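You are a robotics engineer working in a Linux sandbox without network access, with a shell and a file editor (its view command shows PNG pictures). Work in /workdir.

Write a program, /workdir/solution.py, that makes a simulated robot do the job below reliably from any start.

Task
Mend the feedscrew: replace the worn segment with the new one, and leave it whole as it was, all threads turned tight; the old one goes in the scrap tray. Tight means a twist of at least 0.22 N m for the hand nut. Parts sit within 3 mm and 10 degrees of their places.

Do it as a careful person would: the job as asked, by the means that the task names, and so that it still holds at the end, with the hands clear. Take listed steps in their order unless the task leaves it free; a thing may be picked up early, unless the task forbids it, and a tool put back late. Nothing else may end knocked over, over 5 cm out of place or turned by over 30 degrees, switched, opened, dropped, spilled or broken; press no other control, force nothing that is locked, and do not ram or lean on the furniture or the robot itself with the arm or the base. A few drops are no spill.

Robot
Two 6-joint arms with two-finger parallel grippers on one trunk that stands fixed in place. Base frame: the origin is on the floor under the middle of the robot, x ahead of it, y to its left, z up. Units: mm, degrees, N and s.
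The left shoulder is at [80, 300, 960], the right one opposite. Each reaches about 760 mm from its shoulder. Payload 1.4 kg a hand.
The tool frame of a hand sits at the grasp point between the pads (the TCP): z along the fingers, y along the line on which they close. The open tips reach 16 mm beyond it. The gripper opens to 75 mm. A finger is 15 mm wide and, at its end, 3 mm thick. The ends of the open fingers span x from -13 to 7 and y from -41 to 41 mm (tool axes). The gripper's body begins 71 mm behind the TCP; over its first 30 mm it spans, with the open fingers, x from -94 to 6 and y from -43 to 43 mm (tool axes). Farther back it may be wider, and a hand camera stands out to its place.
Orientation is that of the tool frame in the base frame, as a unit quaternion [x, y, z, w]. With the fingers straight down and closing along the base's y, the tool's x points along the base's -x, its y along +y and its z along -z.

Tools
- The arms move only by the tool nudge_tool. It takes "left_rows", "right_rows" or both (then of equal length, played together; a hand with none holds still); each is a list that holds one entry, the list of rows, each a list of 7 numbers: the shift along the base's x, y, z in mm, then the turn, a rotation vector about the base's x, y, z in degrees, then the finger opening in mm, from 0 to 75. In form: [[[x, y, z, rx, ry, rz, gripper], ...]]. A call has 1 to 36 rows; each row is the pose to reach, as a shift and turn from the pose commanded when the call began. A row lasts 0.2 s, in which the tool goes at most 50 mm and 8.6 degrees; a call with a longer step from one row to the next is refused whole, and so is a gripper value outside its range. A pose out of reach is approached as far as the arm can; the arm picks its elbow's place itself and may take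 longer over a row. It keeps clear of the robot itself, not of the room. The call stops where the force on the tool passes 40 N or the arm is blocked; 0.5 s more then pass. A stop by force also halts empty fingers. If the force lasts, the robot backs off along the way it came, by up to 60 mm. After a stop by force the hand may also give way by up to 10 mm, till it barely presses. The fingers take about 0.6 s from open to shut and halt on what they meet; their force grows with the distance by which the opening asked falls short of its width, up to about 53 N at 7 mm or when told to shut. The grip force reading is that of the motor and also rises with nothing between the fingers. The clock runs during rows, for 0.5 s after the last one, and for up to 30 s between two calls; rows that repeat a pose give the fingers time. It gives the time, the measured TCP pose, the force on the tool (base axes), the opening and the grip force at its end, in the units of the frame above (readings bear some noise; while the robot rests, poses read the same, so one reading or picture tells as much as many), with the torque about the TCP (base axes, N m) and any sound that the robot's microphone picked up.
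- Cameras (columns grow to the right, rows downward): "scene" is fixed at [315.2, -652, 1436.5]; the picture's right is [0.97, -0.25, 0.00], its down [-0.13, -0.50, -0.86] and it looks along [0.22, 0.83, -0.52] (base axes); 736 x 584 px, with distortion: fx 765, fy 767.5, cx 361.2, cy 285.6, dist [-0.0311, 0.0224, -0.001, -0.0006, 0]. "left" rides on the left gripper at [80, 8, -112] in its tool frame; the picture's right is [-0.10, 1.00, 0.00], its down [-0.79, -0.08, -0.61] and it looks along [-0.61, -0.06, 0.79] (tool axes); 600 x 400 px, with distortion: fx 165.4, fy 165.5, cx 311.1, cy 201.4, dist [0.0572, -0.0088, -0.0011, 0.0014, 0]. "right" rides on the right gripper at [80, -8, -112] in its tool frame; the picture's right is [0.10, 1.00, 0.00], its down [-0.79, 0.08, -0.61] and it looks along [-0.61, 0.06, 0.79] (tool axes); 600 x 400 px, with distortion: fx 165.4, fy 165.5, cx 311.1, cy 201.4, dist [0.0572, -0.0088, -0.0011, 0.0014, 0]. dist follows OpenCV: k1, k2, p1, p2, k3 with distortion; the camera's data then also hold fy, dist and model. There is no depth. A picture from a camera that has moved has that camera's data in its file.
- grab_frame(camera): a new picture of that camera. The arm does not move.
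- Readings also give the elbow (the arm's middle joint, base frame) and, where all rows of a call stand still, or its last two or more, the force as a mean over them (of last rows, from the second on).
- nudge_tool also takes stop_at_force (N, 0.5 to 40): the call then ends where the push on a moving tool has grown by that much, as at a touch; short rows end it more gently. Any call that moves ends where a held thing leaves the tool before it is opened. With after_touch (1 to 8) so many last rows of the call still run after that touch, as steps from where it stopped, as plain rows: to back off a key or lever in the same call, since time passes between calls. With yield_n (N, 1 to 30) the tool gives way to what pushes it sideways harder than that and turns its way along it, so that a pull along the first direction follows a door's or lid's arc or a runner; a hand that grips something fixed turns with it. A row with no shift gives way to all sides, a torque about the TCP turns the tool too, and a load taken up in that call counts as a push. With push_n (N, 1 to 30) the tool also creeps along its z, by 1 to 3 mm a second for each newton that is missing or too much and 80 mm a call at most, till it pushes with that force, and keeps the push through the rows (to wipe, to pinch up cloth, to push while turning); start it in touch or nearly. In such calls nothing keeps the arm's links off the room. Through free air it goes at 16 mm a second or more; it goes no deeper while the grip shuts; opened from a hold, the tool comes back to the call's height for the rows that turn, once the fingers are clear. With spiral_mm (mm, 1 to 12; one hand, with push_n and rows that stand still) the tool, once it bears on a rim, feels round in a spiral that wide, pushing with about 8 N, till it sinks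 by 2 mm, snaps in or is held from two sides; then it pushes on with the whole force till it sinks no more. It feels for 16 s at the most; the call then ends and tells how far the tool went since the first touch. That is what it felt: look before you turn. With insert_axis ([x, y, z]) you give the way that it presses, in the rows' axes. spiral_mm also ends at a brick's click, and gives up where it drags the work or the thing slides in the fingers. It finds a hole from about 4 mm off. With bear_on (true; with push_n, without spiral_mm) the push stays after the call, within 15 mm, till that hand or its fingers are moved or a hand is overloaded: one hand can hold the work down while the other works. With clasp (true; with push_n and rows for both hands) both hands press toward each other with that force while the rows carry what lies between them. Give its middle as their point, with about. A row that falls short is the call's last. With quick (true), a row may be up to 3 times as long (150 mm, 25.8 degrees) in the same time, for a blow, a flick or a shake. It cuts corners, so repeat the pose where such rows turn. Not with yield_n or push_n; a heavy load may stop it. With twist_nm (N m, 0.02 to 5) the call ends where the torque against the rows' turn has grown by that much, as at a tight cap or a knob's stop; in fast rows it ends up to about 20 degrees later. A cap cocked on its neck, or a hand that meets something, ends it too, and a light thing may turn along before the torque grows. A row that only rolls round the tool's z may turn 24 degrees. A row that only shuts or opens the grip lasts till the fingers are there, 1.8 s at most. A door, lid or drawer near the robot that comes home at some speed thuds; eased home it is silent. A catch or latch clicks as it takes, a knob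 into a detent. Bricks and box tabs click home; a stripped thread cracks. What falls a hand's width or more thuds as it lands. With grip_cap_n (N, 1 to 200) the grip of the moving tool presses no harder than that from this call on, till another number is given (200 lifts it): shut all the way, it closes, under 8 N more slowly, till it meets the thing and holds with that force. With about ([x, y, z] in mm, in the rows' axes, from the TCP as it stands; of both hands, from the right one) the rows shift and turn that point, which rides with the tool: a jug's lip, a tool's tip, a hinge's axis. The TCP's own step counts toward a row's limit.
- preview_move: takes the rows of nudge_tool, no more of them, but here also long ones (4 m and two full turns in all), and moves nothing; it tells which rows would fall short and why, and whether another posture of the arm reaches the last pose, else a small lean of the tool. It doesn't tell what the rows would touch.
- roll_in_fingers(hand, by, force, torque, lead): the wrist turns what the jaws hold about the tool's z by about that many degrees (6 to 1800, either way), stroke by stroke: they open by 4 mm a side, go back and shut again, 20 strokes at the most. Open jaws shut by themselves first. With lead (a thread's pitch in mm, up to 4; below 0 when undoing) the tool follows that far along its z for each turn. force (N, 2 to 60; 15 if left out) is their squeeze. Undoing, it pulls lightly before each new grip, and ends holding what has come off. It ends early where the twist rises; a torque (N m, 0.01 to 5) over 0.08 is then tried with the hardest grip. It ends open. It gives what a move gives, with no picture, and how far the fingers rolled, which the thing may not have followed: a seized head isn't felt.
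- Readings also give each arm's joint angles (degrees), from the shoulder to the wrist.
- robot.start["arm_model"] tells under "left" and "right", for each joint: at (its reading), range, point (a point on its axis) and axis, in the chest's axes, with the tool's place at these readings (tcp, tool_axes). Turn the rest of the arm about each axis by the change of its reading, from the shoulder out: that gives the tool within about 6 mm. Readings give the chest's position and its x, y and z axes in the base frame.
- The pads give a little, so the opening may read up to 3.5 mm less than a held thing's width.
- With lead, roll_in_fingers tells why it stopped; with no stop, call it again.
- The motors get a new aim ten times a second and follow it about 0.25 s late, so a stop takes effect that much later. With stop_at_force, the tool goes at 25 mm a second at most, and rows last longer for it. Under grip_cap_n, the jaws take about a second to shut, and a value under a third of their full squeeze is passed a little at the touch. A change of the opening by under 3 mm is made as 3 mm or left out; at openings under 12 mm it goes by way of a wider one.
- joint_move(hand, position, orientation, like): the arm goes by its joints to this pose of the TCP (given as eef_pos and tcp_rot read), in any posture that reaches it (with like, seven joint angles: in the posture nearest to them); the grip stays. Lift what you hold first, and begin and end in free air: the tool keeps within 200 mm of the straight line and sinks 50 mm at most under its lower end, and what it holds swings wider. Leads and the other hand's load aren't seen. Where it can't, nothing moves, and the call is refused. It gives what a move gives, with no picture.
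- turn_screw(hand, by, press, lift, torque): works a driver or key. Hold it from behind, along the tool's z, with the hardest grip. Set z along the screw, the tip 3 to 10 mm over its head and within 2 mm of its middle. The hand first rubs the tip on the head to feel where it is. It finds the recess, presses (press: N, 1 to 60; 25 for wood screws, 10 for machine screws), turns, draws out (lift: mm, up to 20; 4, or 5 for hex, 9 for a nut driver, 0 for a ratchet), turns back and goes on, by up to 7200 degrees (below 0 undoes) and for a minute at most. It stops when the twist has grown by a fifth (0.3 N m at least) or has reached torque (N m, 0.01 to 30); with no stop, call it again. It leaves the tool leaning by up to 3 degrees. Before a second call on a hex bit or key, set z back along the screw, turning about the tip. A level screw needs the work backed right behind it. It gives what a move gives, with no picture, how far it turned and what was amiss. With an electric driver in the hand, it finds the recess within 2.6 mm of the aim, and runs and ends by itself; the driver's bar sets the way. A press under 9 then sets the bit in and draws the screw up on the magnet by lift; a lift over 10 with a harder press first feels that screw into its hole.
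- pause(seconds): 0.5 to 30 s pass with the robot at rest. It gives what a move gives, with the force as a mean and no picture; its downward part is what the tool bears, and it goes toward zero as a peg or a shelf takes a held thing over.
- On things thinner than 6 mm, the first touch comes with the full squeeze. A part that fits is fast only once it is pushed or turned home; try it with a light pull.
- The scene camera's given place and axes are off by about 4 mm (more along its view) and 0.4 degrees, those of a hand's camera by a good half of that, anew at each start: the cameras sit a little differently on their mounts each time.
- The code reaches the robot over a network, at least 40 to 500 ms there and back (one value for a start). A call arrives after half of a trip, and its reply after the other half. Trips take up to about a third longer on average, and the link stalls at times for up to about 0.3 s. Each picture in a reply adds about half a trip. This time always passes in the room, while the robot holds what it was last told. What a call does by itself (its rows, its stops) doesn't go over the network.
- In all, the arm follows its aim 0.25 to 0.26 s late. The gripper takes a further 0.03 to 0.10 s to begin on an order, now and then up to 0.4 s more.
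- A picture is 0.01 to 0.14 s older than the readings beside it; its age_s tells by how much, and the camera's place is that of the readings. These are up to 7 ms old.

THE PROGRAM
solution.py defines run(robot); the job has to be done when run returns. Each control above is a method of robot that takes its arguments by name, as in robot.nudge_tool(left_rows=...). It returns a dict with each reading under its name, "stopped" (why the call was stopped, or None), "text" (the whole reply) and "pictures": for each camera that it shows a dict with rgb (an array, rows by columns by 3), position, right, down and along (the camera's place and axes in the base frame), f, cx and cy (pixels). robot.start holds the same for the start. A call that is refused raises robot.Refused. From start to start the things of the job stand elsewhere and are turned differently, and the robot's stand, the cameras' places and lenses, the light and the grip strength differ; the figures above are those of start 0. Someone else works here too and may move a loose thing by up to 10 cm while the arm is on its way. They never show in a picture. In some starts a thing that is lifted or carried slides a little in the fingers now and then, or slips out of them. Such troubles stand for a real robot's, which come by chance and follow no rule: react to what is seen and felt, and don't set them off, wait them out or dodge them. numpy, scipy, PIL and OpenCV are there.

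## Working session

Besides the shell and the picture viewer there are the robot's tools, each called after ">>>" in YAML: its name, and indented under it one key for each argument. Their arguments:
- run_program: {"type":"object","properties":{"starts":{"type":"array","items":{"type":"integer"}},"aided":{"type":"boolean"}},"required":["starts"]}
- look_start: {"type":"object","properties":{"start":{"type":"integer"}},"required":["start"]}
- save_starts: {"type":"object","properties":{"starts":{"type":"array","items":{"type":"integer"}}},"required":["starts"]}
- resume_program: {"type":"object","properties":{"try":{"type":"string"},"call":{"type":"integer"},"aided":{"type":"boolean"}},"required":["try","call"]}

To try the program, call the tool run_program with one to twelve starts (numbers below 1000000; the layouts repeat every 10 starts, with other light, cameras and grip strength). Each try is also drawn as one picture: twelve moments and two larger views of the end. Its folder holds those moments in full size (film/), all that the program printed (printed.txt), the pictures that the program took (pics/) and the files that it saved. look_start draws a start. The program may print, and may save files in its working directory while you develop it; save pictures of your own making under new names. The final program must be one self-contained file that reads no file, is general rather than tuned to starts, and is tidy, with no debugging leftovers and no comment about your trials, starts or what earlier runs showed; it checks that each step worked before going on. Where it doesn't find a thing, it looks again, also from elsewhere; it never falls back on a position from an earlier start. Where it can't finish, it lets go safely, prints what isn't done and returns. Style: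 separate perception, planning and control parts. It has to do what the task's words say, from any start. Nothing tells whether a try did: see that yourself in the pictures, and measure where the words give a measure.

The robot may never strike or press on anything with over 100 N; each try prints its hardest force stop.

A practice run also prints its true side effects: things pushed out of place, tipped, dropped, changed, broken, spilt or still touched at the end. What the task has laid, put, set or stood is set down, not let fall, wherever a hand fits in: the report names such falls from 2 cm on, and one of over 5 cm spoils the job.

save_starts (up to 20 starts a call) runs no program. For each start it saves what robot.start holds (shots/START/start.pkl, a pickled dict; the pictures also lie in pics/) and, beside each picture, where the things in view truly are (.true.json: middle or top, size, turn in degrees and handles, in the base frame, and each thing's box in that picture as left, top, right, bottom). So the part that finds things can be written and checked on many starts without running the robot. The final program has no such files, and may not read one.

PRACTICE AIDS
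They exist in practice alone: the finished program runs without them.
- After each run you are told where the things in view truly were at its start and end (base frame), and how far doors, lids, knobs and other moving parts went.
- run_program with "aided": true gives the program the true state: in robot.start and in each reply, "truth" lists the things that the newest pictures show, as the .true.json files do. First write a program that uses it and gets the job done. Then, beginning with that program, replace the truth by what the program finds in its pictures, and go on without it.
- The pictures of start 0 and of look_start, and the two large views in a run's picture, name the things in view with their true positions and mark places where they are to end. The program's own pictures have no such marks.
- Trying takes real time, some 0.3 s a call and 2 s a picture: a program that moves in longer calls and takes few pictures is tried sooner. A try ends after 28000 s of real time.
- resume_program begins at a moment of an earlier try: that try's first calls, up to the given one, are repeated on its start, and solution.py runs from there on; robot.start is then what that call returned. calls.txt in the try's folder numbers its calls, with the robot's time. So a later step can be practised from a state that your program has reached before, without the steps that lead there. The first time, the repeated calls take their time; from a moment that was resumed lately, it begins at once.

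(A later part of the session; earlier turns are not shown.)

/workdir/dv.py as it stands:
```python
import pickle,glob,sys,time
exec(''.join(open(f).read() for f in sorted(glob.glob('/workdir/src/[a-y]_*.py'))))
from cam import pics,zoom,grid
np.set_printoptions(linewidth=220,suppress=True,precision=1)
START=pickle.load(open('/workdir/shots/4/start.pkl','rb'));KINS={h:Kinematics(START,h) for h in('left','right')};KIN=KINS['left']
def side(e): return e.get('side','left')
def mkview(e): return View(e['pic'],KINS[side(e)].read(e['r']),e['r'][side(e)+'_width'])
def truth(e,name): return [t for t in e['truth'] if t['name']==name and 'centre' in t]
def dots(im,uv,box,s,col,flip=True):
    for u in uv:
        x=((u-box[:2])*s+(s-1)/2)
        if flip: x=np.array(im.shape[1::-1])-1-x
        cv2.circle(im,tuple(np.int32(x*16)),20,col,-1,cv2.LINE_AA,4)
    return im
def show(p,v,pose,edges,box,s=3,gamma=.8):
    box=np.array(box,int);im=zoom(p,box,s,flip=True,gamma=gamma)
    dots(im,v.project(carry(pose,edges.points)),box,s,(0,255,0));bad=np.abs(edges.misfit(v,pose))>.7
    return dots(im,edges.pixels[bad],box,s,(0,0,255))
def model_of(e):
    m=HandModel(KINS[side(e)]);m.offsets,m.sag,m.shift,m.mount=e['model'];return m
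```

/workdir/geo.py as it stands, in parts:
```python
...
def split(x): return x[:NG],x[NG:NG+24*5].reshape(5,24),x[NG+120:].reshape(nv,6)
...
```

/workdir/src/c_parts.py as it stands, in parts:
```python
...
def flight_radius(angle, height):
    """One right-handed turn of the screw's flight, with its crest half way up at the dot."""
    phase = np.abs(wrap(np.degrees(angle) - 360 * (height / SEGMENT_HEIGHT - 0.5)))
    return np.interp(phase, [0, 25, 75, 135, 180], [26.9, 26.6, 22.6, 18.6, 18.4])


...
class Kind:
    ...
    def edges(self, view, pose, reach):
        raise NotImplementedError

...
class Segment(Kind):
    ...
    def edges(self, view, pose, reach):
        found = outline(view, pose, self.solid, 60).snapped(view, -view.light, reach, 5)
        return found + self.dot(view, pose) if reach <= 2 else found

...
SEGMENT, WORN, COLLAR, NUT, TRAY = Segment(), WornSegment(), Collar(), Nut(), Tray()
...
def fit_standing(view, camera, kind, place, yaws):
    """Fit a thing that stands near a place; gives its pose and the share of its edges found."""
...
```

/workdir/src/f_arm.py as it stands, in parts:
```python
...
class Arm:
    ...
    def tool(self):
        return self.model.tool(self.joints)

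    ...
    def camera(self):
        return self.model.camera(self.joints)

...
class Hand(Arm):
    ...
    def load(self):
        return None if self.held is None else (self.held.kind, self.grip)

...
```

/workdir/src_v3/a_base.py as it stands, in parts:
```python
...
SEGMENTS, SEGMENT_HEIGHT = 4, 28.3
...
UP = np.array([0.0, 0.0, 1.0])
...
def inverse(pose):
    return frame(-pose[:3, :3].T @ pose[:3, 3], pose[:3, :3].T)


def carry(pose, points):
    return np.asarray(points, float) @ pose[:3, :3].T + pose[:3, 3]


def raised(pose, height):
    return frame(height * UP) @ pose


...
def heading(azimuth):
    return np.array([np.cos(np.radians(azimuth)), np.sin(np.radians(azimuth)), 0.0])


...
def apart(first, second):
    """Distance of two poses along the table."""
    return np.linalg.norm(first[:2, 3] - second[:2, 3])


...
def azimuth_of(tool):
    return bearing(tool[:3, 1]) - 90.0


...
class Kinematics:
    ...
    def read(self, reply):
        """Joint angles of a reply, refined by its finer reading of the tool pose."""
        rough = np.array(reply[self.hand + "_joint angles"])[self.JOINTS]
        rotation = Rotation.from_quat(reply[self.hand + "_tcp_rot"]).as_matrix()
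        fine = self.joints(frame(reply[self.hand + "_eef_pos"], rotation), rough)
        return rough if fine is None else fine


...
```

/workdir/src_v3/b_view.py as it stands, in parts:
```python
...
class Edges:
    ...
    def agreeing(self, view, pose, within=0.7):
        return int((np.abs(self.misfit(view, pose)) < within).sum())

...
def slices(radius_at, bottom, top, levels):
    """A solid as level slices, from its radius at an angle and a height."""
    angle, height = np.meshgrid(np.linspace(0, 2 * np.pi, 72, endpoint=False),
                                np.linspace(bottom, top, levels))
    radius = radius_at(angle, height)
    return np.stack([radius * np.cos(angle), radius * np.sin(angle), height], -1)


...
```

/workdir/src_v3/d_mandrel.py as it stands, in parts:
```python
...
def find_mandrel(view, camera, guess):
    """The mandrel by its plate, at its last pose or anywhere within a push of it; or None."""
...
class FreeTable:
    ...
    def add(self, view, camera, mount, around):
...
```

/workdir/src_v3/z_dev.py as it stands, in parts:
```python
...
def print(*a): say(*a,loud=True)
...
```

View /workdir/runs/032_start103/film.png

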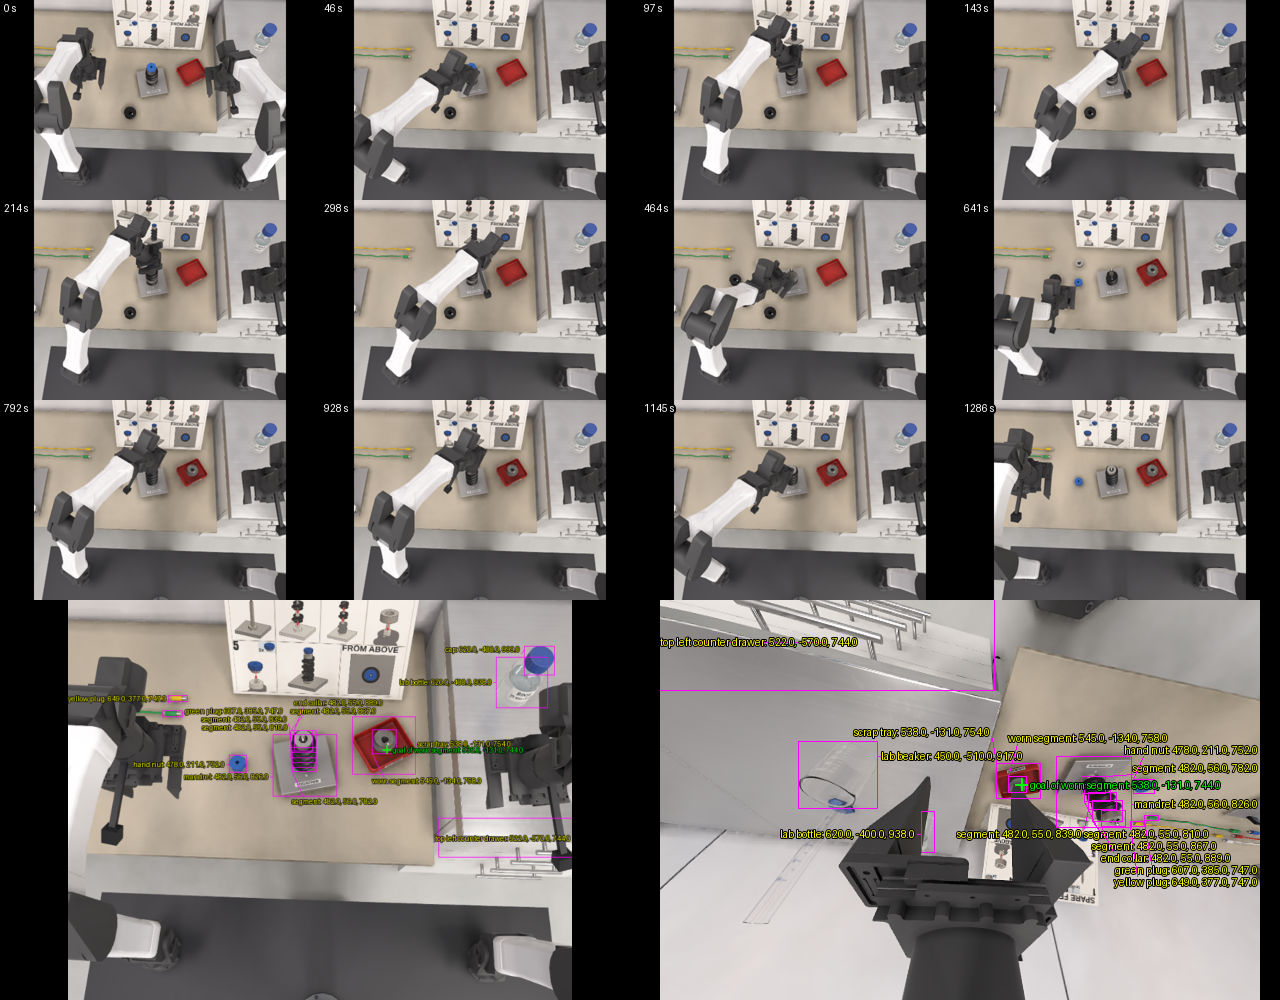

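```bash
cd /workdir/runs/032_start103 && grep grab_frame calls.txt | tail -24 | tr '\n' ';' ; cat pics/402_left.json | head -c 900; cd /workdir; cat cam.py | head -40; grep -n "hand nut\|slide to 165" runs/033_start103/trace.txt | tail -12
```

```text
294 711.9 s grab_frame;300 723.7 s grab_frame;317 764.1 s grab_frame;319 769.1 s grab_frame;325 780.7 s grab_frame;340 816.0 s grab_frame;342 819.2 s grab_frame;351 838.1 s grab_frame;370 885.1 s grab_frame;377 895.9 s grab_frame;386 914.6 s grab_frame;406 964.9 s grab_frame;413 976.0 s grab_frame;422 995.4 s grab_frame;441 1042.3 s grab_frame;448 1053.3 s grab_frame;454 1064.6 s grab_frame;474 1114.9 s grab_frame;481 1126.1 s grab_frame;490 1145.0 s grab_frame;510 1195.1 s grab_frame;517 1206.0 s grab_frame;523 1217.0 s grab_frame;545 1273.7 s grab_frame;{"position": [294.2, 166.6, 979.0], "right": [0.5867, 0.8087, 0.0437], "down": [0.1548, -0.1648, 0.9741], "along": [0.7949, -0.5647, -0.2219], "f": 165.4, "cx": 311.1, "cy": 201.4, "fy": 165.5, "dist": [0.0572, -0.0088, -0.0011, 0.0014, 0], "model": "radial", "age_s": 0.05}import numpy as np, cv2, pickle
from scipy.spatial.transform import Rotation as Rot
from scipy.optimize import least_squares
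def rot(v): return Rot.from_rotvec(v).as_matrix()
def camRT(p):
    R=np.array([p['right'],p['down'],p['along']],float).T
    return Rot.from_matrix(R).as_matrix(),np.array(p['position'],float)
def proj(p,X,R=None,t=None):
    if R is None: R,t=camRT(p)
    c=(np.atleast_2d(X)-t)@R
    x=c[:,0]/c[:,2];y=c[:,1]/c[:,2];k1,k2,p1,p2,k3=p['dist'];r2=x*x+y*y
    g=1+r2*(k1+r2*(k2+r2*k3))
    return np.c_[p['f']*(x*g+2*p1*x*y+p2*(r2+2*x*x))+p['cx'],p['fy']*(y*g+p1*(r2+2*y*y)+2*p2*x*y)+p['cy']]
def ray(p,uv,R=None):
    if R is None: R,t=camRT(p)
    K=np.array([[p['f'],0,p['cx']],[0,p['fy'],p['cy']],[0,0,1]])
    n=cv2.undistortPointsIter(np.array(uv,float).reshape(-1,1,2),K,np.array(p['dist'],float),None,None,(3,50,1e-9)).reshape(-1,2)
    return np.c_[n,np.ones(len(n))]@R.T
def onz(p,uv,z,R=None,t=None):
    if R is None: R,t=camRT(p)
    d=ray(p,uv,R); return t+d*((z-t[2])/d[:,2])[:,None]
def circ(c,r,z,n=60):
    a=np.linspace(0,2*np.pi,n); return np.c_[c[0]+r*np.cos(a),c[1]+r*np.sin(a),np.full(n,z)]
def sq(c,yaw,h,z,n=12):
    P=np.array([[h,h],[-h,h],[-h,-h],[h,-h],[h,h]],float)
    P=np.vstack([np.linspace(P[i],P[i+1],n) for i in range(4)])
    return np.c_[P,np.full(len(P),z)]@rot([0,0,np.radians(yaw)]).T+[c[0],c[1],0]
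def zoom(p,box,s,curves=(),R=None,t=None,gamma=1.,flip=False):
    l,tp,r,b=box
    M=np.array([[s,0,-l*s+(s-1)/2],[0,s,-tp*s+(s-1)/2]],float)
    im=cv2.warpAffine(p['rgb'][:,:,::-1],M,((r-l)*s,(b-tp)*s),flags=cv2.INTER_CUBIC)
    im=(255*(im/255.)**gamma).astype(np.uint8)
    for C in curves:
        uv=proj(p,C,R,t) if C.shape[1]==3 else C
        uv=uv*s+M[:,2]
        cv2.polylines(im,[np.int32(uv*16)],False,(0,255,0),1,cv2.LINE_AA,4)
    return np.ascontiguousarray(im[::-1,::-1]) if flip else im
def grid(ims,n):
    ims=list(ims)
    while len(ims)%n: ims.append(ims[0]*0)
4:22@40 == 1 undo the hand nut
6:114@332 == 2 take off the hand nut
8:116@334  on shaft hand nut -0.5
9:119@340  shut hand nut True w 36.5 az -0 u 3.7
68:291@703 == 11 put on the hand nut
69:293@706  look hand nut True [473.7 214.7] err [-2.3  2.7 -0.8] yaw 136 tilt 0
70:296@712  shut hand nut True w 36.2 az -1 u 3.7
72:305@732  slide to 165 True got 167.3 w 36.2
76:309@737  on shaft hand nut -0.5
77:309@737 == 12 tighten the hand nut
82:406@1062  on shaft hand nut -8.0
```

>>> resume_program:
  try: "032_start103"
  call: 0
  aided: true

```text
refused: call: 1 to 551 in that try
```

>>> resume_program:
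  try: "032_start103"
  call: 1
  aided: true

```text
start 103: the program ran to its end; ended at 1291 s after 548 calls; force stops 0; side effects: screw nut is still touched; picture: runs/034_start103/film.png
truly, at the start (base frame, mm): mandrel middle [482.0, 56.0, 826.0], turned -77.0 degrees; segment middle [482.0, 56.0, 782.0], turned -77.0 degrees; segment middle [330.0, 147.0, 754.0], turned -33.0 degrees; segment middle [482.0, 56.0, 839.0], turned -77.0 degrees; segment middle [482.0, 56.0, 867.0], turned -77.0 degrees; end collar middle [482.0, 56.0, 889.0], turned -77.0 degrees; hand nut middle [482.0, 56.0, 909.0], turned -77.0 degrees; worn segment middle [482.0, 56.0, 810.0], turned -77.0 degrees; scrap tray top [538.0, -131.0, 744.0], turned -61.0 degrees; scrap tray middle [538.0, -131.0, 754.0], turned -61.0 degrees; green plug middle [607.0, 385.0, 747.0], turned -180.0 degrees; yellow plug middle [649.0, 377.0, 747.0], turned 0.0 degrees; lab bottle middle [620.0, -400.0, 938.0], turned -90.0 degrees; lab beaker middle [450.0, -510.0, 917.0], turned -90.0 degrees; cap middle [620.0, -400.0, 999.0], turned -90.0 degrees; top left counter drawer middle [522.0, -570.0, 744.0], slid to 0.0 (shut 0.0, open 445.0)
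truly, at the end (base frame, mm): mandrel middle [482.0, 56.0, 826.0], turned -77.0 degrees; segment middle [482.0, 55.0, 782.0], turned -77.0 degrees; segment middle [482.0, 55.0, 810.0], turned -81.0 degrees; segment middle [482.0, 55.0, 839.0], turned -74.0 degrees; segment middle [482.0, 55.0, 867.0], turned -75.0 degrees; end collar middle [482.0, 55.0, 889.0], turned -76.0 degrees; hand nut middle [479.0, 54.0, 924.0], turned 150.0 degrees; worn segment middle [541.0, -134.0, 758.0], turned -60.0 degrees; scrap tray top [538.0, -131.0, 744.0], turned -61.0 degrees; scrap tray middle [538.0, -131.0, 754.0], turned -61.0 degrees; lab beaker middle [450.0, -510.0, 917.0], turned -90.0 degrees; leaflet middle [764.0, 29.0, 873.0], turned -90.0 degrees; cap middle [620.0, -400.0, 999.0], turned -90.0 degrees; lab bottle middle [620.0, -400.0, 938.0], turned -90.0 degrees; green plug middle [607.0, 385.0, 747.0], turned -180.0 degrees; yellow plug middle [649.0, 377.0, 747.0], turned 0.0 degrees
truly, parts that move: top left counter drawer slides from 0 (shut) to 445 (open) mm: 0 at the start, 0 to 0 on the way, 0 at the end
207@525   ! stopped in row 6 (left hand): the held thing left the tool; the commanded pose i []
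207@525 Trouble: the new segment slipped out of the fingers.
372@899 Trouble: the hand nut does not go down the shaft.
408@979 Trouble: the hand nut does not go down the shaft.
444@1060 Trouble: the hand nut does not go down the shaft.
477@1132 Trouble: the hand nut does not go down the shaft.
513@1214 Trouble: the hand nut does not go down the shaft.
548@1290 Trouble: the hand nut does not go down the shaft.
548@1290 GAVE UP at put on the hand nut
```

```bash
cd /workdir && cat tl.py; cat runs/034_start103/trace.txt | cut -c1-170 | sed -n '1,5p;28,92p'; python tl.py 034_start103 348 372
```

```text
"""tl.py RUN first last [q]: compact trace of calls"""
from dv import *
L=pickle.load(open(f'runs/{sys.argv[1]}/log.pkl','rb'));a,b=int(sys.argv[2]),int(sys.argv[3])
f=lambda v:' '.join(f'{x:.0f}' for x in v)
for e in L:
    if a<=e['n']<=b and e['kind']!='pic':
        r=e['r'];q=KINS[side(e)].read(r);T=model_of(e).tool(q);rows=e['kw'].get(side(e)+'_rows',[[[0]*7]])[0]
        rel=T[:3,3]-e['mandrel'][:3,3] if e['mandrel'] is not None else T[:3,3];s=''
        if e['truth'] and e['held']:
            c=carry(T@e['grip'],[0,0,10]);t=min([t for t in e['truth'] if 'centre' in t and t['name']!='mandrel'],key=lambda t:np.linalg.norm(t['centre']-c));m=truth(e,'mandrel')
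            s=f"| {f(t['centre']-np.array([*m[0]['centre'][:2],740]) if m else t['centre'])} y{t['yaw']-(m[0]['yaw'] if m else 0):.0f} t{t['tilt']}"+(f" M{f(m[0]['centre'])} t{m[0]['tilt']}" if m and 'm' in sys.argv[4:] else '')
        print(e['n'],f"n{len(rows)}",f(rel),f"az{azimuth_of(T):.0f} tl{tilt_of(T):.0f} w{r[side(e)+'_width']} F",f(r[side(e)+'_contact_force']),s,*(['q',f(q)] if 'q' in sys.argv[4:] else []),(r['stopped'] or '')[:60])
21@40 calib left [3.2 1.8 1.8 1.7 2.  1.  1.  1.3 1.1 2.1] err [-2.1  1.4  0. ] yaw -0 tilt 0 [ 0.  -0.9  0.2  3.6  1.4  1.1]
21@40 survey new table err [-0.3  1.1  1.2] yaw -2 tilt 0 tray table err [ 3.4 -7.3 -2.1] yaw -90 tilt 0
21@40 == 0 turn the new segment to face the hand
21@40 == 1 undo the hand nut
23@46  mandrel err [-0.8  2.3  0.5] yaw -0 tilt 0
179@460  on shaft worn segment 0.0
184@473  shut worn segment True w 52.8 az -20 u 16.3
194@494  look scrap tray True [ 537.6 -131.3] err [-0.4 -0.3  1.5] yaw -89 tilt 0
198@502  let go tray [ 532.8 -127.8  767.7]
199@504 == 7 put on the new segment
201@510  look new segment True [326.  149.6] err [-4.   2.6  1.5] yaw 3 tilt 0
206@522  shut new segment True w 52.6 az 0 u 14.2
207@525   ! stopped in row 6 (left hand): the held thing left the tool; the commanded pose i []
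207@525 Trouble: the new segment slipped out of the fingers.
210@529  mandrel err [-2.7  2.2 -0.8] yaw 0 tilt 0
212@532  mandrel err [-2.5  1.6 -1.2] yaw -0 tilt 0
214@537  mandrel err [-2.5  1.   0.8] yaw 0 tilt 0
214@537  on shaft new segment None
216@540  look new segment True [356.4 161.5] err [-1.6  1.5  1.8] yaw -0 tilt 0
218@544  look new segment True [308.5 117.2] err [-4.5  2.2  2.4] yaw 2 tilt 0
220@547  look new segment True [309.9 114.7] err [-3.1 -0.3  3.8] yaw -0 tilt 0
226@562  shut new segment True w 52.3 az 15 u 14.9
232@573  let go table [339.4 -48.6 765.5]
235@578  look new segment True [338.7 -47.6] err [-0.3  1.4  4.8] yaw 3 tilt 0
241@593  shut new segment True w 52.8 az -15 u 16.2
244@599  mandrel err [-3.4 -0.2 -0.9] yaw -0 tilt 0
259@637  slide to 56 True got 55.8 w 52.8
260@639  let go stack [470.1  63.6 814. ]
261@641  put on [('man', 826, -77), ('seg', 782, -77), ('seg', 810, -81)]
263@643  mandrel err [-2.1  2.  -0.2] yaw 0 tilt 0
263@643  on shaft new segment 0.0
263@643 == 8 put on the segment 3
265@647  look segment 3 True [379.5 268.6] err [-4.5  2.6  2. ] yaw 1 tilt 0
271@662  shut segment 3 True w 52.3 az -1 u 16.1
274@667  mandrel err [-3.7 -0.1 -0.2] yaw -0 tilt 0
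290@709  slide to 85 True got 86.4 w 52.1
291@711  let go stack [475.4  58.1 845.6]
292@713  put on [('man', 826, -77), ('seg', 782, -77), ('seg', 810, -81), ('seg', 839, -74)]
294@715  mandrel err [-3.   0.3  0.2] yaw -0 tilt 0
294@715  on shaft segment 3 0.0
294@715 == 9 put on the segment 4
296@719  look segment 4 True [477.9 322.8] err [-6.1  2.8  0.9] yaw 2 tilt 0
302@734  shut segment 4 True w 52.8 az -1 u 16.1
305@739  mandrel err [-3.5 -0.3  0.2] yaw -0 tilt 0
319@777  slide to 113 True got 115.6 w 52.1
320@778  let go stack [475.6  58.4 877.7]
321@781  put on [('man', 826, -77), ('seg', 782, -77), ('seg', 810, -81), ('seg', 839, -74), ('seg', 867, -75)]
323@782  mandrel err [-3.1  0.5  0.4] yaw -0 tilt 0
323@782  on shaft segment 4 -1.5
323@782 == 10 put on the end collar
325@788  look end collar True [573.4 219.4] err [-2.6  2.4 -0.9] yaw 0 tilt 0
328@794  shut end collar True w 36.0 az -0 u 3.7
331@799  mandrel err [-2.5  0.5  0.4] yaw -0 tilt 0
342@829  slide to 141 True got 141.2 w 36.0
343@830  let go stack [475.2  58.9 900.6]
344@832  put on [('man', 826, -77), ('seg', 782, -77), ('seg', 810, -81), ('seg', 839, -74), ('seg', 867, -75), ('end', 889, -76)]
346@834  mandrel err [-2.2  0.5  0.1] yaw -0 tilt 0
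346@834  on shaft end collar 0.0
346@834 == 11 put on the hand nut
348@838  look hand nut True [473.6 213. ] err [-1.4  2.  -1.3] yaw 127 tilt 0
354@852  shut hand nut True w 36.5 az -0 u 3.7
357@857  mandrel err [-2.1  0.6  0.3] yaw -0 tilt 0
372@899  slide to 165 False got 168.9 w 36.5
372@899 Trouble: the hand nut does not go down the shaft.
380@913  let go table [471.5 209.5 758.4]
384@918  look hand nut True [472.7 210.7] err [-1.3 -0.3 -0.3] yaw 128 tilt 0
390@932  shut hand nut True w 36.5 az 0 u 3.7
393@937  mandrel err [-2.   0.5  0.3] yaw -0 tilt 0
408@979  slide to 165 False got 170.2 w 36.2
408@979 Trouble: the hand nut does not go down the shaft.
349 n5 -8 158 41 az-12 tl35 w74.9 F 0 1 2  
350 n5 -9 157 18 az-12 tl35 w74.9 F -0 0 3  
351 n9 -7 156 19 az-12 tl35 w74.9 F -4 2 0  
352 n9 -6 156 19 az-12 tl35 w74.9 F -3 1 1  
353 n9 -6 156 20 az-12 tl35 w74.9 F -1 1 -2  
354 n2 -6 156 20 az-12 tl35 w36.5 F -1 1 1  
355 n6 -2 156 85 az-12 tl35 w36.5 F 1 -1 -3 | -3 155 78 y250 t1 
356 n8 -74 41 191 az-30 tl36 w36.5 F 2 -0 -3 | -75 40 184 y233 t1 
358 n5 -49 26 207 az-30 tl36 w36.5 F -3 1 -2 | -50 24 201 y232 t1 
359 n5 -0 -0 204 az-30 tl36 w36.5 F -4 3 -2 | -2 -3 198 y232 t1 
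360 n4 -3 2 193 az-30 tl35 w36.5 F -0 0 3 | -5 -1 186 y232 t0 
361 n9 -3 0 193 az-30 tl35 w36.5 F -1 -0 -0 | -5 -1 187 y232 t1 
362 n9 -3 0 193 az-30 tl35 w36.5 F -1 0 -1 | -5 -2 186 y232 t1 
363 n9 -2 1 195 az-30 tl35 w36.5 F -1 1 -1 | -4 -1 188 y232 t1 
364 n11 -3 1 191 az-30 tl35 w36.5 F 5 -4 4 | -5 -1 184 y232 t1 
365 n11 -3 -0 191 az-30 tl35 w36.5 F 2 -1 2 | -4 -1 184 y233 t1 
366 n11 -2 0 191 az-30 tl35 w36.5 F 4 -2 4 | -4 -2 184 y232 t0 
367 n11 -2 -1 190 az-30 tl36 w36.5 F 2 -2 4 | -3 -2 184 y232 t1 
368 n11 -2 -1 190 az-30 tl36 w36.5 F 4 -2 5 | -3 -2 184 y232 t1 
369 n11 -2 -1 190 az-30 tl36 w36.5 F 2 -2 5 | -3 -2 184 y232 t1 
370 n11 -2 -1 190 az-30 tl36 w36.5 F 4 -2 5 | -3 -2 184 y232 t1 
371 n11 -2 -0 190 az-30 tl36 w36.5 F 3 -2 5 | -2 -2 184 y232 t1 
372 n11 -2 -1 190 az-30 tl35 w36.5 F 3 -2 7 | -2 -2 184 y232 t1 
```

```bash
cd /workdir; cat > t20.py <<'EOF'
"""entry errors of put_on: settle residual, model error, touch estimate"""
from dv import *
import re
for run in sys.argv[1:]:
  for d in sorted(glob.glob(f'runs/{run}_start*')):
    L=pickle.load(open(d+'/log.pkl','rb'));out=[];seen=set()
    for i,e in enumerate(L):
        if e['kind']=='pic' or not e.get('held') or not (e['tag'] or '').startswith('put on') or side(e)!='left' or e['tag'] in seen: continue
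        if len(e['kw']['left_rows'][0])!=11: continue
        def state(e):
            T=model_of(e).tool(KIN.read(e['r']));h=heading(azimuth_of(T));B=np.array([h,np.cross(UP,h)])
            c=carry(T@e['grip'],[0,0,10]);rel=c-e['mandrel'][:3,3];m=truth(e,'mandrel')
            t=min([t for t in e['truth'] if 'centre' in t and t['name']!='mandrel'],key=lambda t:np.linalg.norm(t['centre']-c))
            return B@rel,B@(np.array(t['centre'])-m[0]['centre'])-B@rel,rel[2]-10
        if np.linalg.norm(state(e)[0])>10: continue
        seen.add(e['tag']);j=i
        while L[j+1].get('held') and L[j+1]['kind']!='pic' and j+2<len(L) and L[j+1]['kw']['left_rows'][0][-1][6]==0: j+=1
        S=[state(x) for x in L[i-3:j+1] if x['kind']!='pic'];a=S[2];err=np.mean([s[1] for s in S[:5]],0)
        low=np.mean([s[0] for s in S if s[2]<150] or [S[-1][0]],0)
        out.append(f"{e['held'][:3]} s({a[0][0]:4.1f},{a[0][1]:4.1f}) e({err[0]:4.1f},{err[1]:4.1f}) t({-low[0]:4.1f},{-low[1]:4.1f}) n{j-i+1:<2}")
    print(d[5:8],d[14:],'|'.join(out))
EOF
python t20.py 030 033 034
```

```text
030 40 new s( 0.3, 0.9) e( 3.6,-0.2) t( 3.2, 0.1) n9 |seg s(-0.7, 1.9) e( 2.1,-1.9) t( 2.0,-1.8) n7 |seg s(-0.4, 0.7) e( 2.6,-2.0) t( 2.4,-1.5) n7 |end s(-0.2, 0.4) e( 1.1,-1.3) t( 1.3,-1.5) n4 |han s(-0.4, 0.5) e( 1.2,-1.3) t( 1.1,-1.5) n1 
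030 41 new s( 0.5,-0.2) e( 2.7,-0.5) t( 2.1,-0.7) n9 |seg s(-0.2, 0.6) e( 2.9,-0.2) t( 2.4,-0.6) n8 |seg s( 0.1, 0.1) e( 2.7, 0.3) t( 2.4, 0.1) n6 |end s(-0.0,-0.0) e( 1.3,-0.9) t( 1.4,-1.2) n4 |han s( 0.1,-0.4) e( 0.4,-1.6) t( 1.0,-0.8) n1 
030 42 new s( 0.1,-0.6) e( 1.0,-1.8) t( 1.9,-0.7) n11|seg s(-0.5, 0.4) e( 2.0,-0.1) t( 2.1, 0.8) n10|seg s(-0.3,-0.0) e( 2.8,-2.1) t( 2.6,-0.7) n8 |end s( 4.0,-1.9) e(-0.2, 0.2) t( 0.7, 1.3) n9 |han s( 1.6,-0.4) e(-1.1,-0.1) t(-1.4, 1.4) n3 
030 43 new s(-0.4, 0.0) e( 4.8, 0.2) t( 3.2, 1.0) n9 |seg s( 0.2,-0.3) e( 3.9,-1.5) t( 2.7,-0.1) n8 |seg s(-0.7,-0.5) e( 3.2,-2.0) t( 1.9,-0.1) n7 |end s(-0.7, 0.2) e( 0.5,-0.3) t( 0.5, 1.1) n4 |han s(-1.3, 0.5) e( 1.6,-1.5) t( 1.6,-0.3) n2 
030 44 new s(-1.5,-0.5) e( 3.4, 1.2) t( 3.1, 1.3) n9 |seg s(-0.5,-0.5) e( 1.3,-0.6) t( 1.5, 0.3) n8 |seg s(-0.4,-0.3) e( 2.4, 0.2) t( 2.8, 1.0) n7 |end s(-0.7,-0.7) e( 0.9,-0.0) t( 1.5, 1.1) n5 |han s(-0.2, 0.1) e(-0.1,-0.5) t( 0.3, 0.9) n2 
030 45 new s(-0.1, 0.3) e( 2.1,-2.0) t( 1.9,-0.9) n9 |seg s(-0.3,-0.2) e( 2.7,-1.5) t( 2.9,-0.3) n8 |seg s(-1.6, 0.4) e( 3.2, 0.2) t( 5.3,-22.4) n18|end s( 0.2,-0.8) e(-0.2,-0.9) t( 0.3, 0.8) n5 |han s(-1.0,-0.6) e(-0.9,-1.0) t(-0.6, 0.3) n2 
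030 46 new s(-1.4, 0.0) e( 0.6, 0.6) t( 1.1, 0.3) n11|seg s(-1.3, 0.3) e( 2.1, 1.4) t( 2.4, 0.5) n8 |seg s(-0.8, 0.5) e( 1.0, 0.6) t( 1.6,-0.2) n6 |end s(-0.9,-0.4) e(-0.7,-1.6) t( 0.3,-2.0) n5 |han s(-0.2,-0.0) e(-0.3,-1.2) t(-0.0,-1.5) n2 
030 47 new s(-0.1,-1.1) e( 4.6, 1.2) t( 3.8, 1.2) n7 |seg s(-0.3,-0.4) e( 3.3,-0.9) t( 2.7,-0.6) n7 |seg s(-0.5, 0.6) e( 2.9,-1.0) t( 2.6, 0.0) n6 |end s( 0.5,-1.0) e( 2.2,-0.4) t( 1.8, 1.0) n4 |han s( 0.3,-0.3) e( 0.1,-1.0) t(-0.0, 0.3) n2 
030 48 new s(-2.0, 0.0) e( 3.9,-1.8) t( 3.6,-1.2) n9 |seg s(-1.5,-0.1) e( 0.9, 1.3) t( 0.9, 0.5) n8 |seg s(-0.9,-0.2) e( 1.5, 0.6) t( 1.7, 1.0) n7 |end s(-1.6, 0.1) e(-0.3,-0.4) t( 0.6, 0.4) n6 |han s(-1.7, 1.2) e(-2.0,-0.5) t(-1.4,-0.6) n9 
030 49 new s(-1.1,-0.3) e( 1.5,-1.2) t( 2.0,-0.2) n10|seg s(-0.8, 0.1) e( 2.7,-2.6) t( 3.2,-0.9) n8 |seg s( 0.7,-0.1) e( 1.4,-1.8) t( 2.1,-0.6) n6 |end s(-1.2,-1.2) e(-0.7, 0.7) t( 0.7, 1.7) n5 |han s(-1.0,-0.4) e(-1.1,-1.6) t(-0.2,-0.4) n5 
033 103 new s( 1.0,-0.3) e( 4.4, 0.3) t( 3.3, 1.3) n8 |seg s(-0.4, 0.3) e( 5.1,-1.5) t( 4.2, 0.4) n8 |seg s( 0.1,-0.0) e( 4.3,-2.0) t( 3.6, 0.0) n7 |end s(-1.5,-0.8) e( 1.1,-1.9) t( 1.9,-0.1) n4 |han s(-0.3,-0.4) e( 0.7,-1.1) t( 0.7,-0.1) n2 
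033 109 new s(-0.5,-0.5) e( 2.5,-1.1) t( 2.7,-0.4) n8 |seg s(-0.1,-0.8) e( 2.7,-1.8) t( 2.4,-0.5) n12|seg s(-0.8,-1.1) e( 2.8,-1.0) t( 3.2,-0.4) n7 |end s(-0.0,-0.2) e(-0.6,-2.1) t( 0.4, 0.1) n4 |han s(-1.2,-0.8) e(-0.3,-1.3) t( 0.8,-0.3) n1 
034 103 new s(-3.5,-1.9) e( 3.7,-2.2) t( 2.4,-0.2) n9 |seg s(-3.4,-1.0) e( 1.1,-2.1) t( 0.8,-1.2) n10|seg s(-2.8,-2.5) e( 2.6,-2.0) t( 2.2,-0.6) n8 |end s(-1.3,-1.0) e(-0.4,-1.8) t( 0.4,-0.7) n5 |han s(-3.0,-0.6) e(-0.0,-2.0) t(44.7,-147.2) n13
```

```bash
cd /workdir && for d in runs/028_start3* runs/030_start4* runs/033_* runs/034_*; do echo -n "${d:5:3}${d:14}: "; grep -h "slide to" $d/trace.txt | awk '{printf "%s%.1f ", ($5=="False"?"F":""), $7-$4}' | cut -c1-80; done; cat > t21.py <<'EOF'
"""shake residuals in joint space; segment offset at pick up"""
from dv import *
np.set_printoptions(precision=2)
for d in ['034_start103','033_start103','030_start48','030_start42']:
    L=pickle.load(open(f'runs/{d}/log.pkl','rb'));S=pickle.load(open(f'runs/{d}/states.pkl','rb'));h=[pickle.loads(b) for b in S.values()][-2]['hands'][0]['hand']
    print(d,'slack',h['slack'],'bias',h['bias']);R=[]
    for a,e in zip(L,L[1:]):
        if e['kind']=='pic' or side(e)!='left' or len(e['kw']['left_rows'][0])!=9: continue
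        rows=np.array(e['kw']['left_rows'][0]);dz=np.diff(rows[:,2])
        if (dz[1:]*dz[:-1]<0).sum()<6: continue
        R.append((e['n'],e['held'],e['tag']))
    print(len(R),'shakes')
EOF
python t21.py; grep -ln shake *.py
```

```text
02830: 02831: 02833: 02834: 02835: 02836: 02837: 02838: 02839: 03040: 2.0 0.4 0.3 -0.1 -0.3 
03041: 0.2 0.5 0.1 -0.3 -1.5 
03042: 0.8 0.5 1.4 -0.5 -2.8 
03043: -0.3 1.0 2.2 -0.2 -0.9 
03044: 3.3 1.0 1.3 0.9 0.1 -1.6 
03045: 0.9 0.7 F21.5 -6.2 -0.2 -0.1 -1.9 
03046: 1.3 0.2 -0.2 -1.2 -2.9 
03047: 7.1 -0.3 0.7 1.4 0.1 -1.4 
03048: 0.8 0.8 1.1 -1.7 -3.3 
03049: 1.5 1.6 2.1 0.9 -0.8 
033103: -0.5 1.4 3.6 -0.1 2.3 
033109: 0.0 0.3 1.3 0.1 0.2 
034103: -0.2 1.4 2.6 0.2 F3.9 F5.2 F5.2 F6.1 F5.5 F7.3 
034_start103 slack [0.19 0.73 0.98 0.58 0.67 0.43] bias [-0.01 -0.29 -1.32  0.04 -0.49  0.22]
65 shakes
033_start103 slack [0.23 0.82 0.52 0.32 0.55 0.39] bias [ 0.07  0.15 -0.35 -0.11 -0.05  0.  ]
16 shakes
030_start48 slack [0.27 0.75 0.77 0.62 0.52 0.37] bias [-0.27 -0.25 -0.88  0.4  -0.6   0.21]
28 shakes
030_start42 slack [0.23 0.79 0.53 0.35 0.39 0.39] bias [ 0.17  1.06 -0.35  0.87  0.23  0.29]
27 shakes
solution.py
t21.py
```

```bash
cd /workdir && cat > t22.py <<'EOF'
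from dv import *
np.set_printoptions(precision=2)
seen=set()
for d in ['034_start103','030_start48','030_start42','030_start40','033_start103']:
    L=pickle.load(open(f'runs/{d}/log.pkl','rb'));S=pickle.load(open(f'runs/{d}/states.pkl','rb'))
    print(d,[(e['n'],e['r']['stopped'][8:16]) for e in L if e['kind']!='pic' and e['r']['stopped']])
    for e in L:
        if e['kind']!='pic' and e['r']['stopped'] and e['r']['stopped'][28:50] not in seen: seen.add(e['r']['stopped'][28:50]);print('  ',e['r']['stopped'])
    print('  ',' '.join(f"{n}:{pickle.loads(b)['hands'][0]['hand']['bias'][[1,2,4]].round(1)}" for n,b in list(S.items())[2::2]))
EOF
python t22.py
```

```text
034_start103 [(207, 'in row 6')]
   stopped in row 6 (left hand): the held thing left the tool; the commanded pose is now the measured one
   125:[-0.1 -0.3 -0. ] 156:[-0.2 -0.2 -0. ] 199:[-0.  -0.5 -0.1] 294:[-0.4 -1.3 -0.5] 346:[-0.2 -1.5 -0.4]
030_start48 [(213, 'in row 5'), (451, 'in row 5')]
   stopped in row 5 (left hand): the torque grew by the amount asked; the commanded pose is now the measured one
   136:[-0.2 -0.  -0. ] 167:[-0.4  0.2  0. ] 207:[-0.3 -0.  -0. ] 293:[-0.3 -0.8 -0.6] 339:[-0.3 -0.9 -0.6] 465:[ 0.1 -0.9 -0.5]
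030_start42 [(281, 'in row 6'), (425, 'in row 3')]
   122:[-0.  -0.1 -0. ] 154:[-0.1 -0.4  0. ] 193:[-0.1 -0.3  0. ] 248:[-0.  -0.4  0.1] 320:[ 1.  -0.3  0.2] 440:[ 1.1 -0.3  0.5]
030_start40 [(202, 'in row 6'), (427, 'in row 1')]
   stopped in row 10 (left hand): the torque grew by the amount asked; the commanded pose is now the measured one
   125:[-0.2 -0.  -0.1] 157:[-0.2 -0.2 -0.1] 196:[-0.2 -0.3 -0.1] 276:[-0.1 -0.2 -0.3] 324:[-0.1 -0.3 -0.3] 439:[ 0.1 -0.6 -0.3]
033_start103 [(392, 'in row 5')]
   128:[-0.1 -0.1  0. ] 159:[ 0.  -0.3  0.1] 197:[-0.  -0.4  0. ] 245:[ 0.1 -0.4  0. ] 291:[ 0.1 -0.4  0. ] 406:[ 0.4 -0.4 -0.2]
```

```bash
cd /workdir && cat >> dv.py <<'EOF'
def load(d):
    L=pickle.load(open(f'/workdir/runs/{d}/log.pkl','rb'))
    for a,b in zip(L,L[1:]):
        if b['kind']=='pic': b['r']={**a['r'],**b['r']};b['pic']['rgb']=cv2.imdecode(b['pic']['rgb'],1)
    return L
EOF
cat > t23.py <<'EOF'
"""bias of the hover fit"""
from dv import *
import os
def variant(dr,dz=0):
    class S(Segment): solid=slices(lambda a,h:flight_radius(a,np.clip(h,0,SEGMENT_HEIGHT))+dr,-dz,SEGMENT_HEIGHT,24)
    return S()
V={'seg':SEGMENT,'seg+.4':variant(.4),'seg+.8':variant(.8),'seg+.4,1':variant(.4,1),'seg0,1.5':variant(0,1.5)}
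R={}
for d in [f'030_start{s}' for s in range(40,50)]+['033_start103','033_start109','034_start103']:
    L=load(d);ref=[];rows=[]
    for i,e in enumerate(L):
        if e['kind']!='pic' or e['held'] or side(e)!='left' or not (e['tag'] or '').startswith('put on') or 'left_width' not in e['r']: continue
        m=model_of(e);v=mkview(e);T=m.tool(v.joints);cam=m.camera(v.joints)
        if T[2,3]>850: continue
        name=e['tag'][11:];name='segment' if 'segment' in name else name
        t=min(truth(e,name),key=lambda t:np.linalg.norm(t['centre']-T[:3,3]),default=None)
        if t is None or np.linalg.norm(t['centre'][:2]-T[:2,3])>25: continue
        h=heading(azimuth_of(T));B=np.array([h,np.cross(UP,h),UP])
        for k,K in (V.items() if name=='segment' else [(name,NUT if 'nut' in name else COLLAR)]):
            p,sh=fit_standing(v,cam,K,np.r_[t['centre'][:2],740.],[t['yaw']-90+(180 if t['tilt']>90 else 0)])
            rows.append((k,B@(p[:3,3]-np.r_[t['centre'][:2],740.]),sh))
    ref=np.mean([r for k,r,_ in rows if not k.startswith('seg')],0)*[1,1,0]
    for k,r,sh in rows: R.setdefault(k,[]).append(np.r_[r-ref,sh*10])
for k,r in R.items(): print(k,len(r),np.mean(r,0),np.std(r,0))
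EOF
timeout 550 python t23.py
```

```text
seg 52 [-2.1  0.   1.8  9.2] [1.  1.7 0.9 0.7]
seg+.4 52 [-0.6 -0.1  0.7  9.2] [1.1 1.7 0.9 0.7]
seg+.8 52 [ 0.9 -0.2 -0.4  9. ] [1.1 1.7 0.9 0.7]
seg+.4,1 52 [ 0.2 -0.2  0.3  8.9] [1.6 1.7 0.9 1.1]
seg0,1.5 52 [-0.9 -0.1  1.2  8.7] [1.6 1.7 0.9 0.9]
end collar 14 [-0.5  0.1  0.2  9.6] [0.4 0.6 1.1 0.4]
hand nut 18 [ 0.4 -0.  -0.3  9.3] [0.5 0.6 0.6 0.6]
```

```bash
cd /workdir && cat > t24.py <<'EOF'
"""share on shaft, old against new outline"""
from dv import *
def variant(base,dr):
    class S(base): solid=slices(lambda a,h:flight_radius(a,h)+dr,0,SEGMENT_HEIGHT,24)
    return S()
R={}
for d in [f'030_start{s}' for s in range(40,50)]+['033_start103','033_start109']:
    L=load(d)
    for i,e in enumerate(L):
        if e['kind']!='pic' or e['held'] or side(e)!='left' or 'segment' not in (e['tag'] or '') or 'left_width' not in e['r'] or 'scrap' in e['tag'] or 'turn' in e['tag']: continue
        m=model_of(e);v=mkview(e);T=m.tool(v.joints);cam=m.camera(v.joints)
        if T[2,3]<860 or not 70<apart(T,e['mandrel'])<100: continue
        M=find_mandrel(v,cam,e['mandrel'])
        if M is None: continue
        k={'3':2,'4':3}.get(e['tag'][-1],1);seat=28+28.3*k;worn='worn' in e['tag']
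        on=any(abs(t['centre'][2]-754.15-seat)<3 for t in e['truth'] if 'segment' in t['name'] and 'centre' in t)
        for dr in (0,.5):
            K=variant(WornSegment if worn else Segment,dr)
            hs=np.arange(seat-4.5,160,1.5);P=[inverse(cam)@raised(M,h) for h in hs]
            s=np.convolve([K.edges(v,p,2).agreeing(v,p,1.0)/60 for p in P],[.25,.5,.25],'same')
            R.setdefault((worn,on,dr),[]).append((s.max()*100,hs[s.argmax()]-seat))
for k,r in sorted(R.items()): r=np.array(r);print(k,len(r),'share',np.percentile(r[:,0],[0,10,50,100]),'dz',np.percentile(r[:,1],[0,10,50,90,100]))
EOF
timeout 570 python t24.py
```

```text
(False, False, 0) 6 share [12.9 14.8 22.5 35. ] dz [ 0.  32.2 67.5 87.  88.5]
(False, False, 0.5) 6 share [14.2 15.  20.4 36.7] dz [ 0.   0.  64.5 87.  88.5]
(False, True, 0) 60 share [54.6 58.7 67.5 93.8] dz [-1.5 -1.5  0.   0.   0. ]
(False, True, 0.5) 60 share [49.2 58.8 67.5 96.7] dz [-1.5 -1.5  0.   0.   0. ]
(True, True, 0) 12 share [46.2 47.  54.2 59.2] dz [-1.5  0.   0.   0.   0. ]
(True, True, 0.5) 12 share [50.  50.2 55.4 58.3] dz [0. 0. 0. 0. 0.]
```

>>> resume_program:
  try: "032_start109"
  call: 1
  aided: true

```text
start 109: the program ran to its end; ended at 1072 s after 412 calls; force stops 0; side effects: none; picture: runs/035_start109/film.png
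truly, at the start (base frame, mm): mandrel middle [486.0, 59.0, 826.0], turned -53.0 degrees; segment middle [486.0, 59.0, 782.0], turned -53.0 degrees; segment middle [384.0, 207.0, 754.0], turned -74.0 degrees; segment middle [486.0, 59.0, 839.0], turned -53.0 degrees; segment middle [486.0, 59.0, 867.0], turned -53.0 degrees; end collar middle [486.0, 59.0, 889.0], turned -53.0 degrees; hand nut middle [486.0, 59.0, 909.0], turned -53.0 degrees; worn segment middle [486.0, 59.0, 810.0], turned -53.0 degrees; scrap tray top [464.0, -129.0, 744.0], turned -127.0 degrees; scrap tray middle [464.0, -129.0, 754.0], turned -127.0 degrees; green plug middle [607.0, 335.0, 747.0], turned -180.0 degrees; yellow plug middle [649.0, 327.0, 747.0], turned 0.0 degrees; lab bottle middle [620.0, -450.0, 938.0], turned -90.0 degrees; lab beaker middle [450.0, -560.0, 917.0], turned -90.0 degrees; cap middle [620.0, -450.0, 999.0], turned -90.0 degrees; leak tester middle [419.0, 708.0, 768.0], turned -90.0 degrees
truly, at the end (base frame, mm): mandrel middle [486.0, 59.0, 826.0], turned -53.0 degrees; segment middle [486.0, 59.0, 782.0], turned -53.0 degrees; segment middle [486.0, 59.0, 810.0], turned -57.0 degrees; segment middle [486.0, 59.0, 839.0], turned -56.0 degrees; segment middle [485.0, 59.0, 867.0], turned -55.0 degrees; end collar middle [485.0, 59.0, 889.0], turned -52.0 degrees; hand nut middle [486.0, 59.0, 909.0], turned 157.0 degrees; worn segment middle [468.0, -130.0, 758.0], turned -45.0 degrees; scrap tray top [464.0, -129.0, 744.0], turned -127.0 degrees; lab beaker middle [450.0, -560.0, 917.0], turned -90.0 degrees; cap middle [620.0, -450.0, 999.0], turned -90.0 degrees; lab bottle middle [620.0, -450.0, 938.0], turned -90.0 degrees; scrap tray middle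 [464.0, -129.0, 754.0], turned -127.0 degrees; green plug middle [607.0, 335.0, 747.0], turned -180.0 degrees; yellow plug middle [649.0, 327.0, 747.0], turned 0.0 degrees
403@1054  pull up True (3.2, 0.53) 157.3
412@1072 DONE
```

```bash
cd /workdir && python - <<'EOF'
import json,glob,cv2,numpy as np
from cam import grid
d='runs/032_start109'
calls=[l.split() for l in open(d+'/calls.txt')];G=[c for c in calls if c[-1]=='grab_frame']
F=sorted(f for f in glob.glob(d+'/pics/*_left.png'))
F=[f for f in F if not f.endswith('000_left.png')]
print(len(G),len(F))
sel=[]
for c,f in zip(G,F):
    j=json.load(open(f[:-4]+'.json'))
    if 150<int(c[0])<260 or int(c[0])<40 and int(c[0])>20: print(c[0],c[1],f[-12:],j['position']);sel.append((c[0],f))
EOF
grep -n "new segment" runs/035_start109/trace.txt | cut -c1-140
```

```text
47 47
22 40.1 027_left.png [289.9, -14.2, 1001.3]
24 45.6 030_left.png [297.7, 164.1, 974.5]
154 406.6 191_left.png [345.8, 332.8, 870.5]
160 417.6 197_left.png [318.2, 193.0, 975.3]
173 445.4 212_left.png [276.8, 54.7, 871.1]
179 456.5 218_left.png [316.2, 199.0, 901.6]
192 483.9 232_left.png [362.9, 18.6, 890.8]
199 499.9 240_left.png [284.6, 314.4, 842.2]
201 502.8 242_left.png [263.0, 282.3, 844.3]
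203 505.7 244_left.png [284.0, 312.2, 842.7]
205 508.6 246_left.png [262.1, 281.6, 844.2]
207 511.5 248_left.png [283.8, 312.5, 842.2]
209 514.4 250_left.png [260.9, 282.1, 842.8]
212 518.6 253_left.png [283.7, 312.8, 842.3]
214 521.5 255_left.png [260.9, 283.3, 843.2]
216 524.4 257_left.png [283.1, 313.0, 843.0]
223 538.0 265_left.png [287.4, 160.1, 899.1]
240 576.6 283_left.png [316.0, 198.3, 900.4]
242 581.7 285_left.png [281.3, 52.0, 872.8]
248 594.3 292_left.png [328.5, 205.6, 973.3]
3:21@40 == 0 turn the new segment to face the hand
32:194@485 == 7 put on the new segment
33:196@491  look new segment True [380.9 208.6] err [-3.1  1.6  0.8] yaw 2 tilt 0
34:199@498  shut new segment True w 52.8 az -31 u 16.2
40:219@542  on shaft new segment 0.0
```

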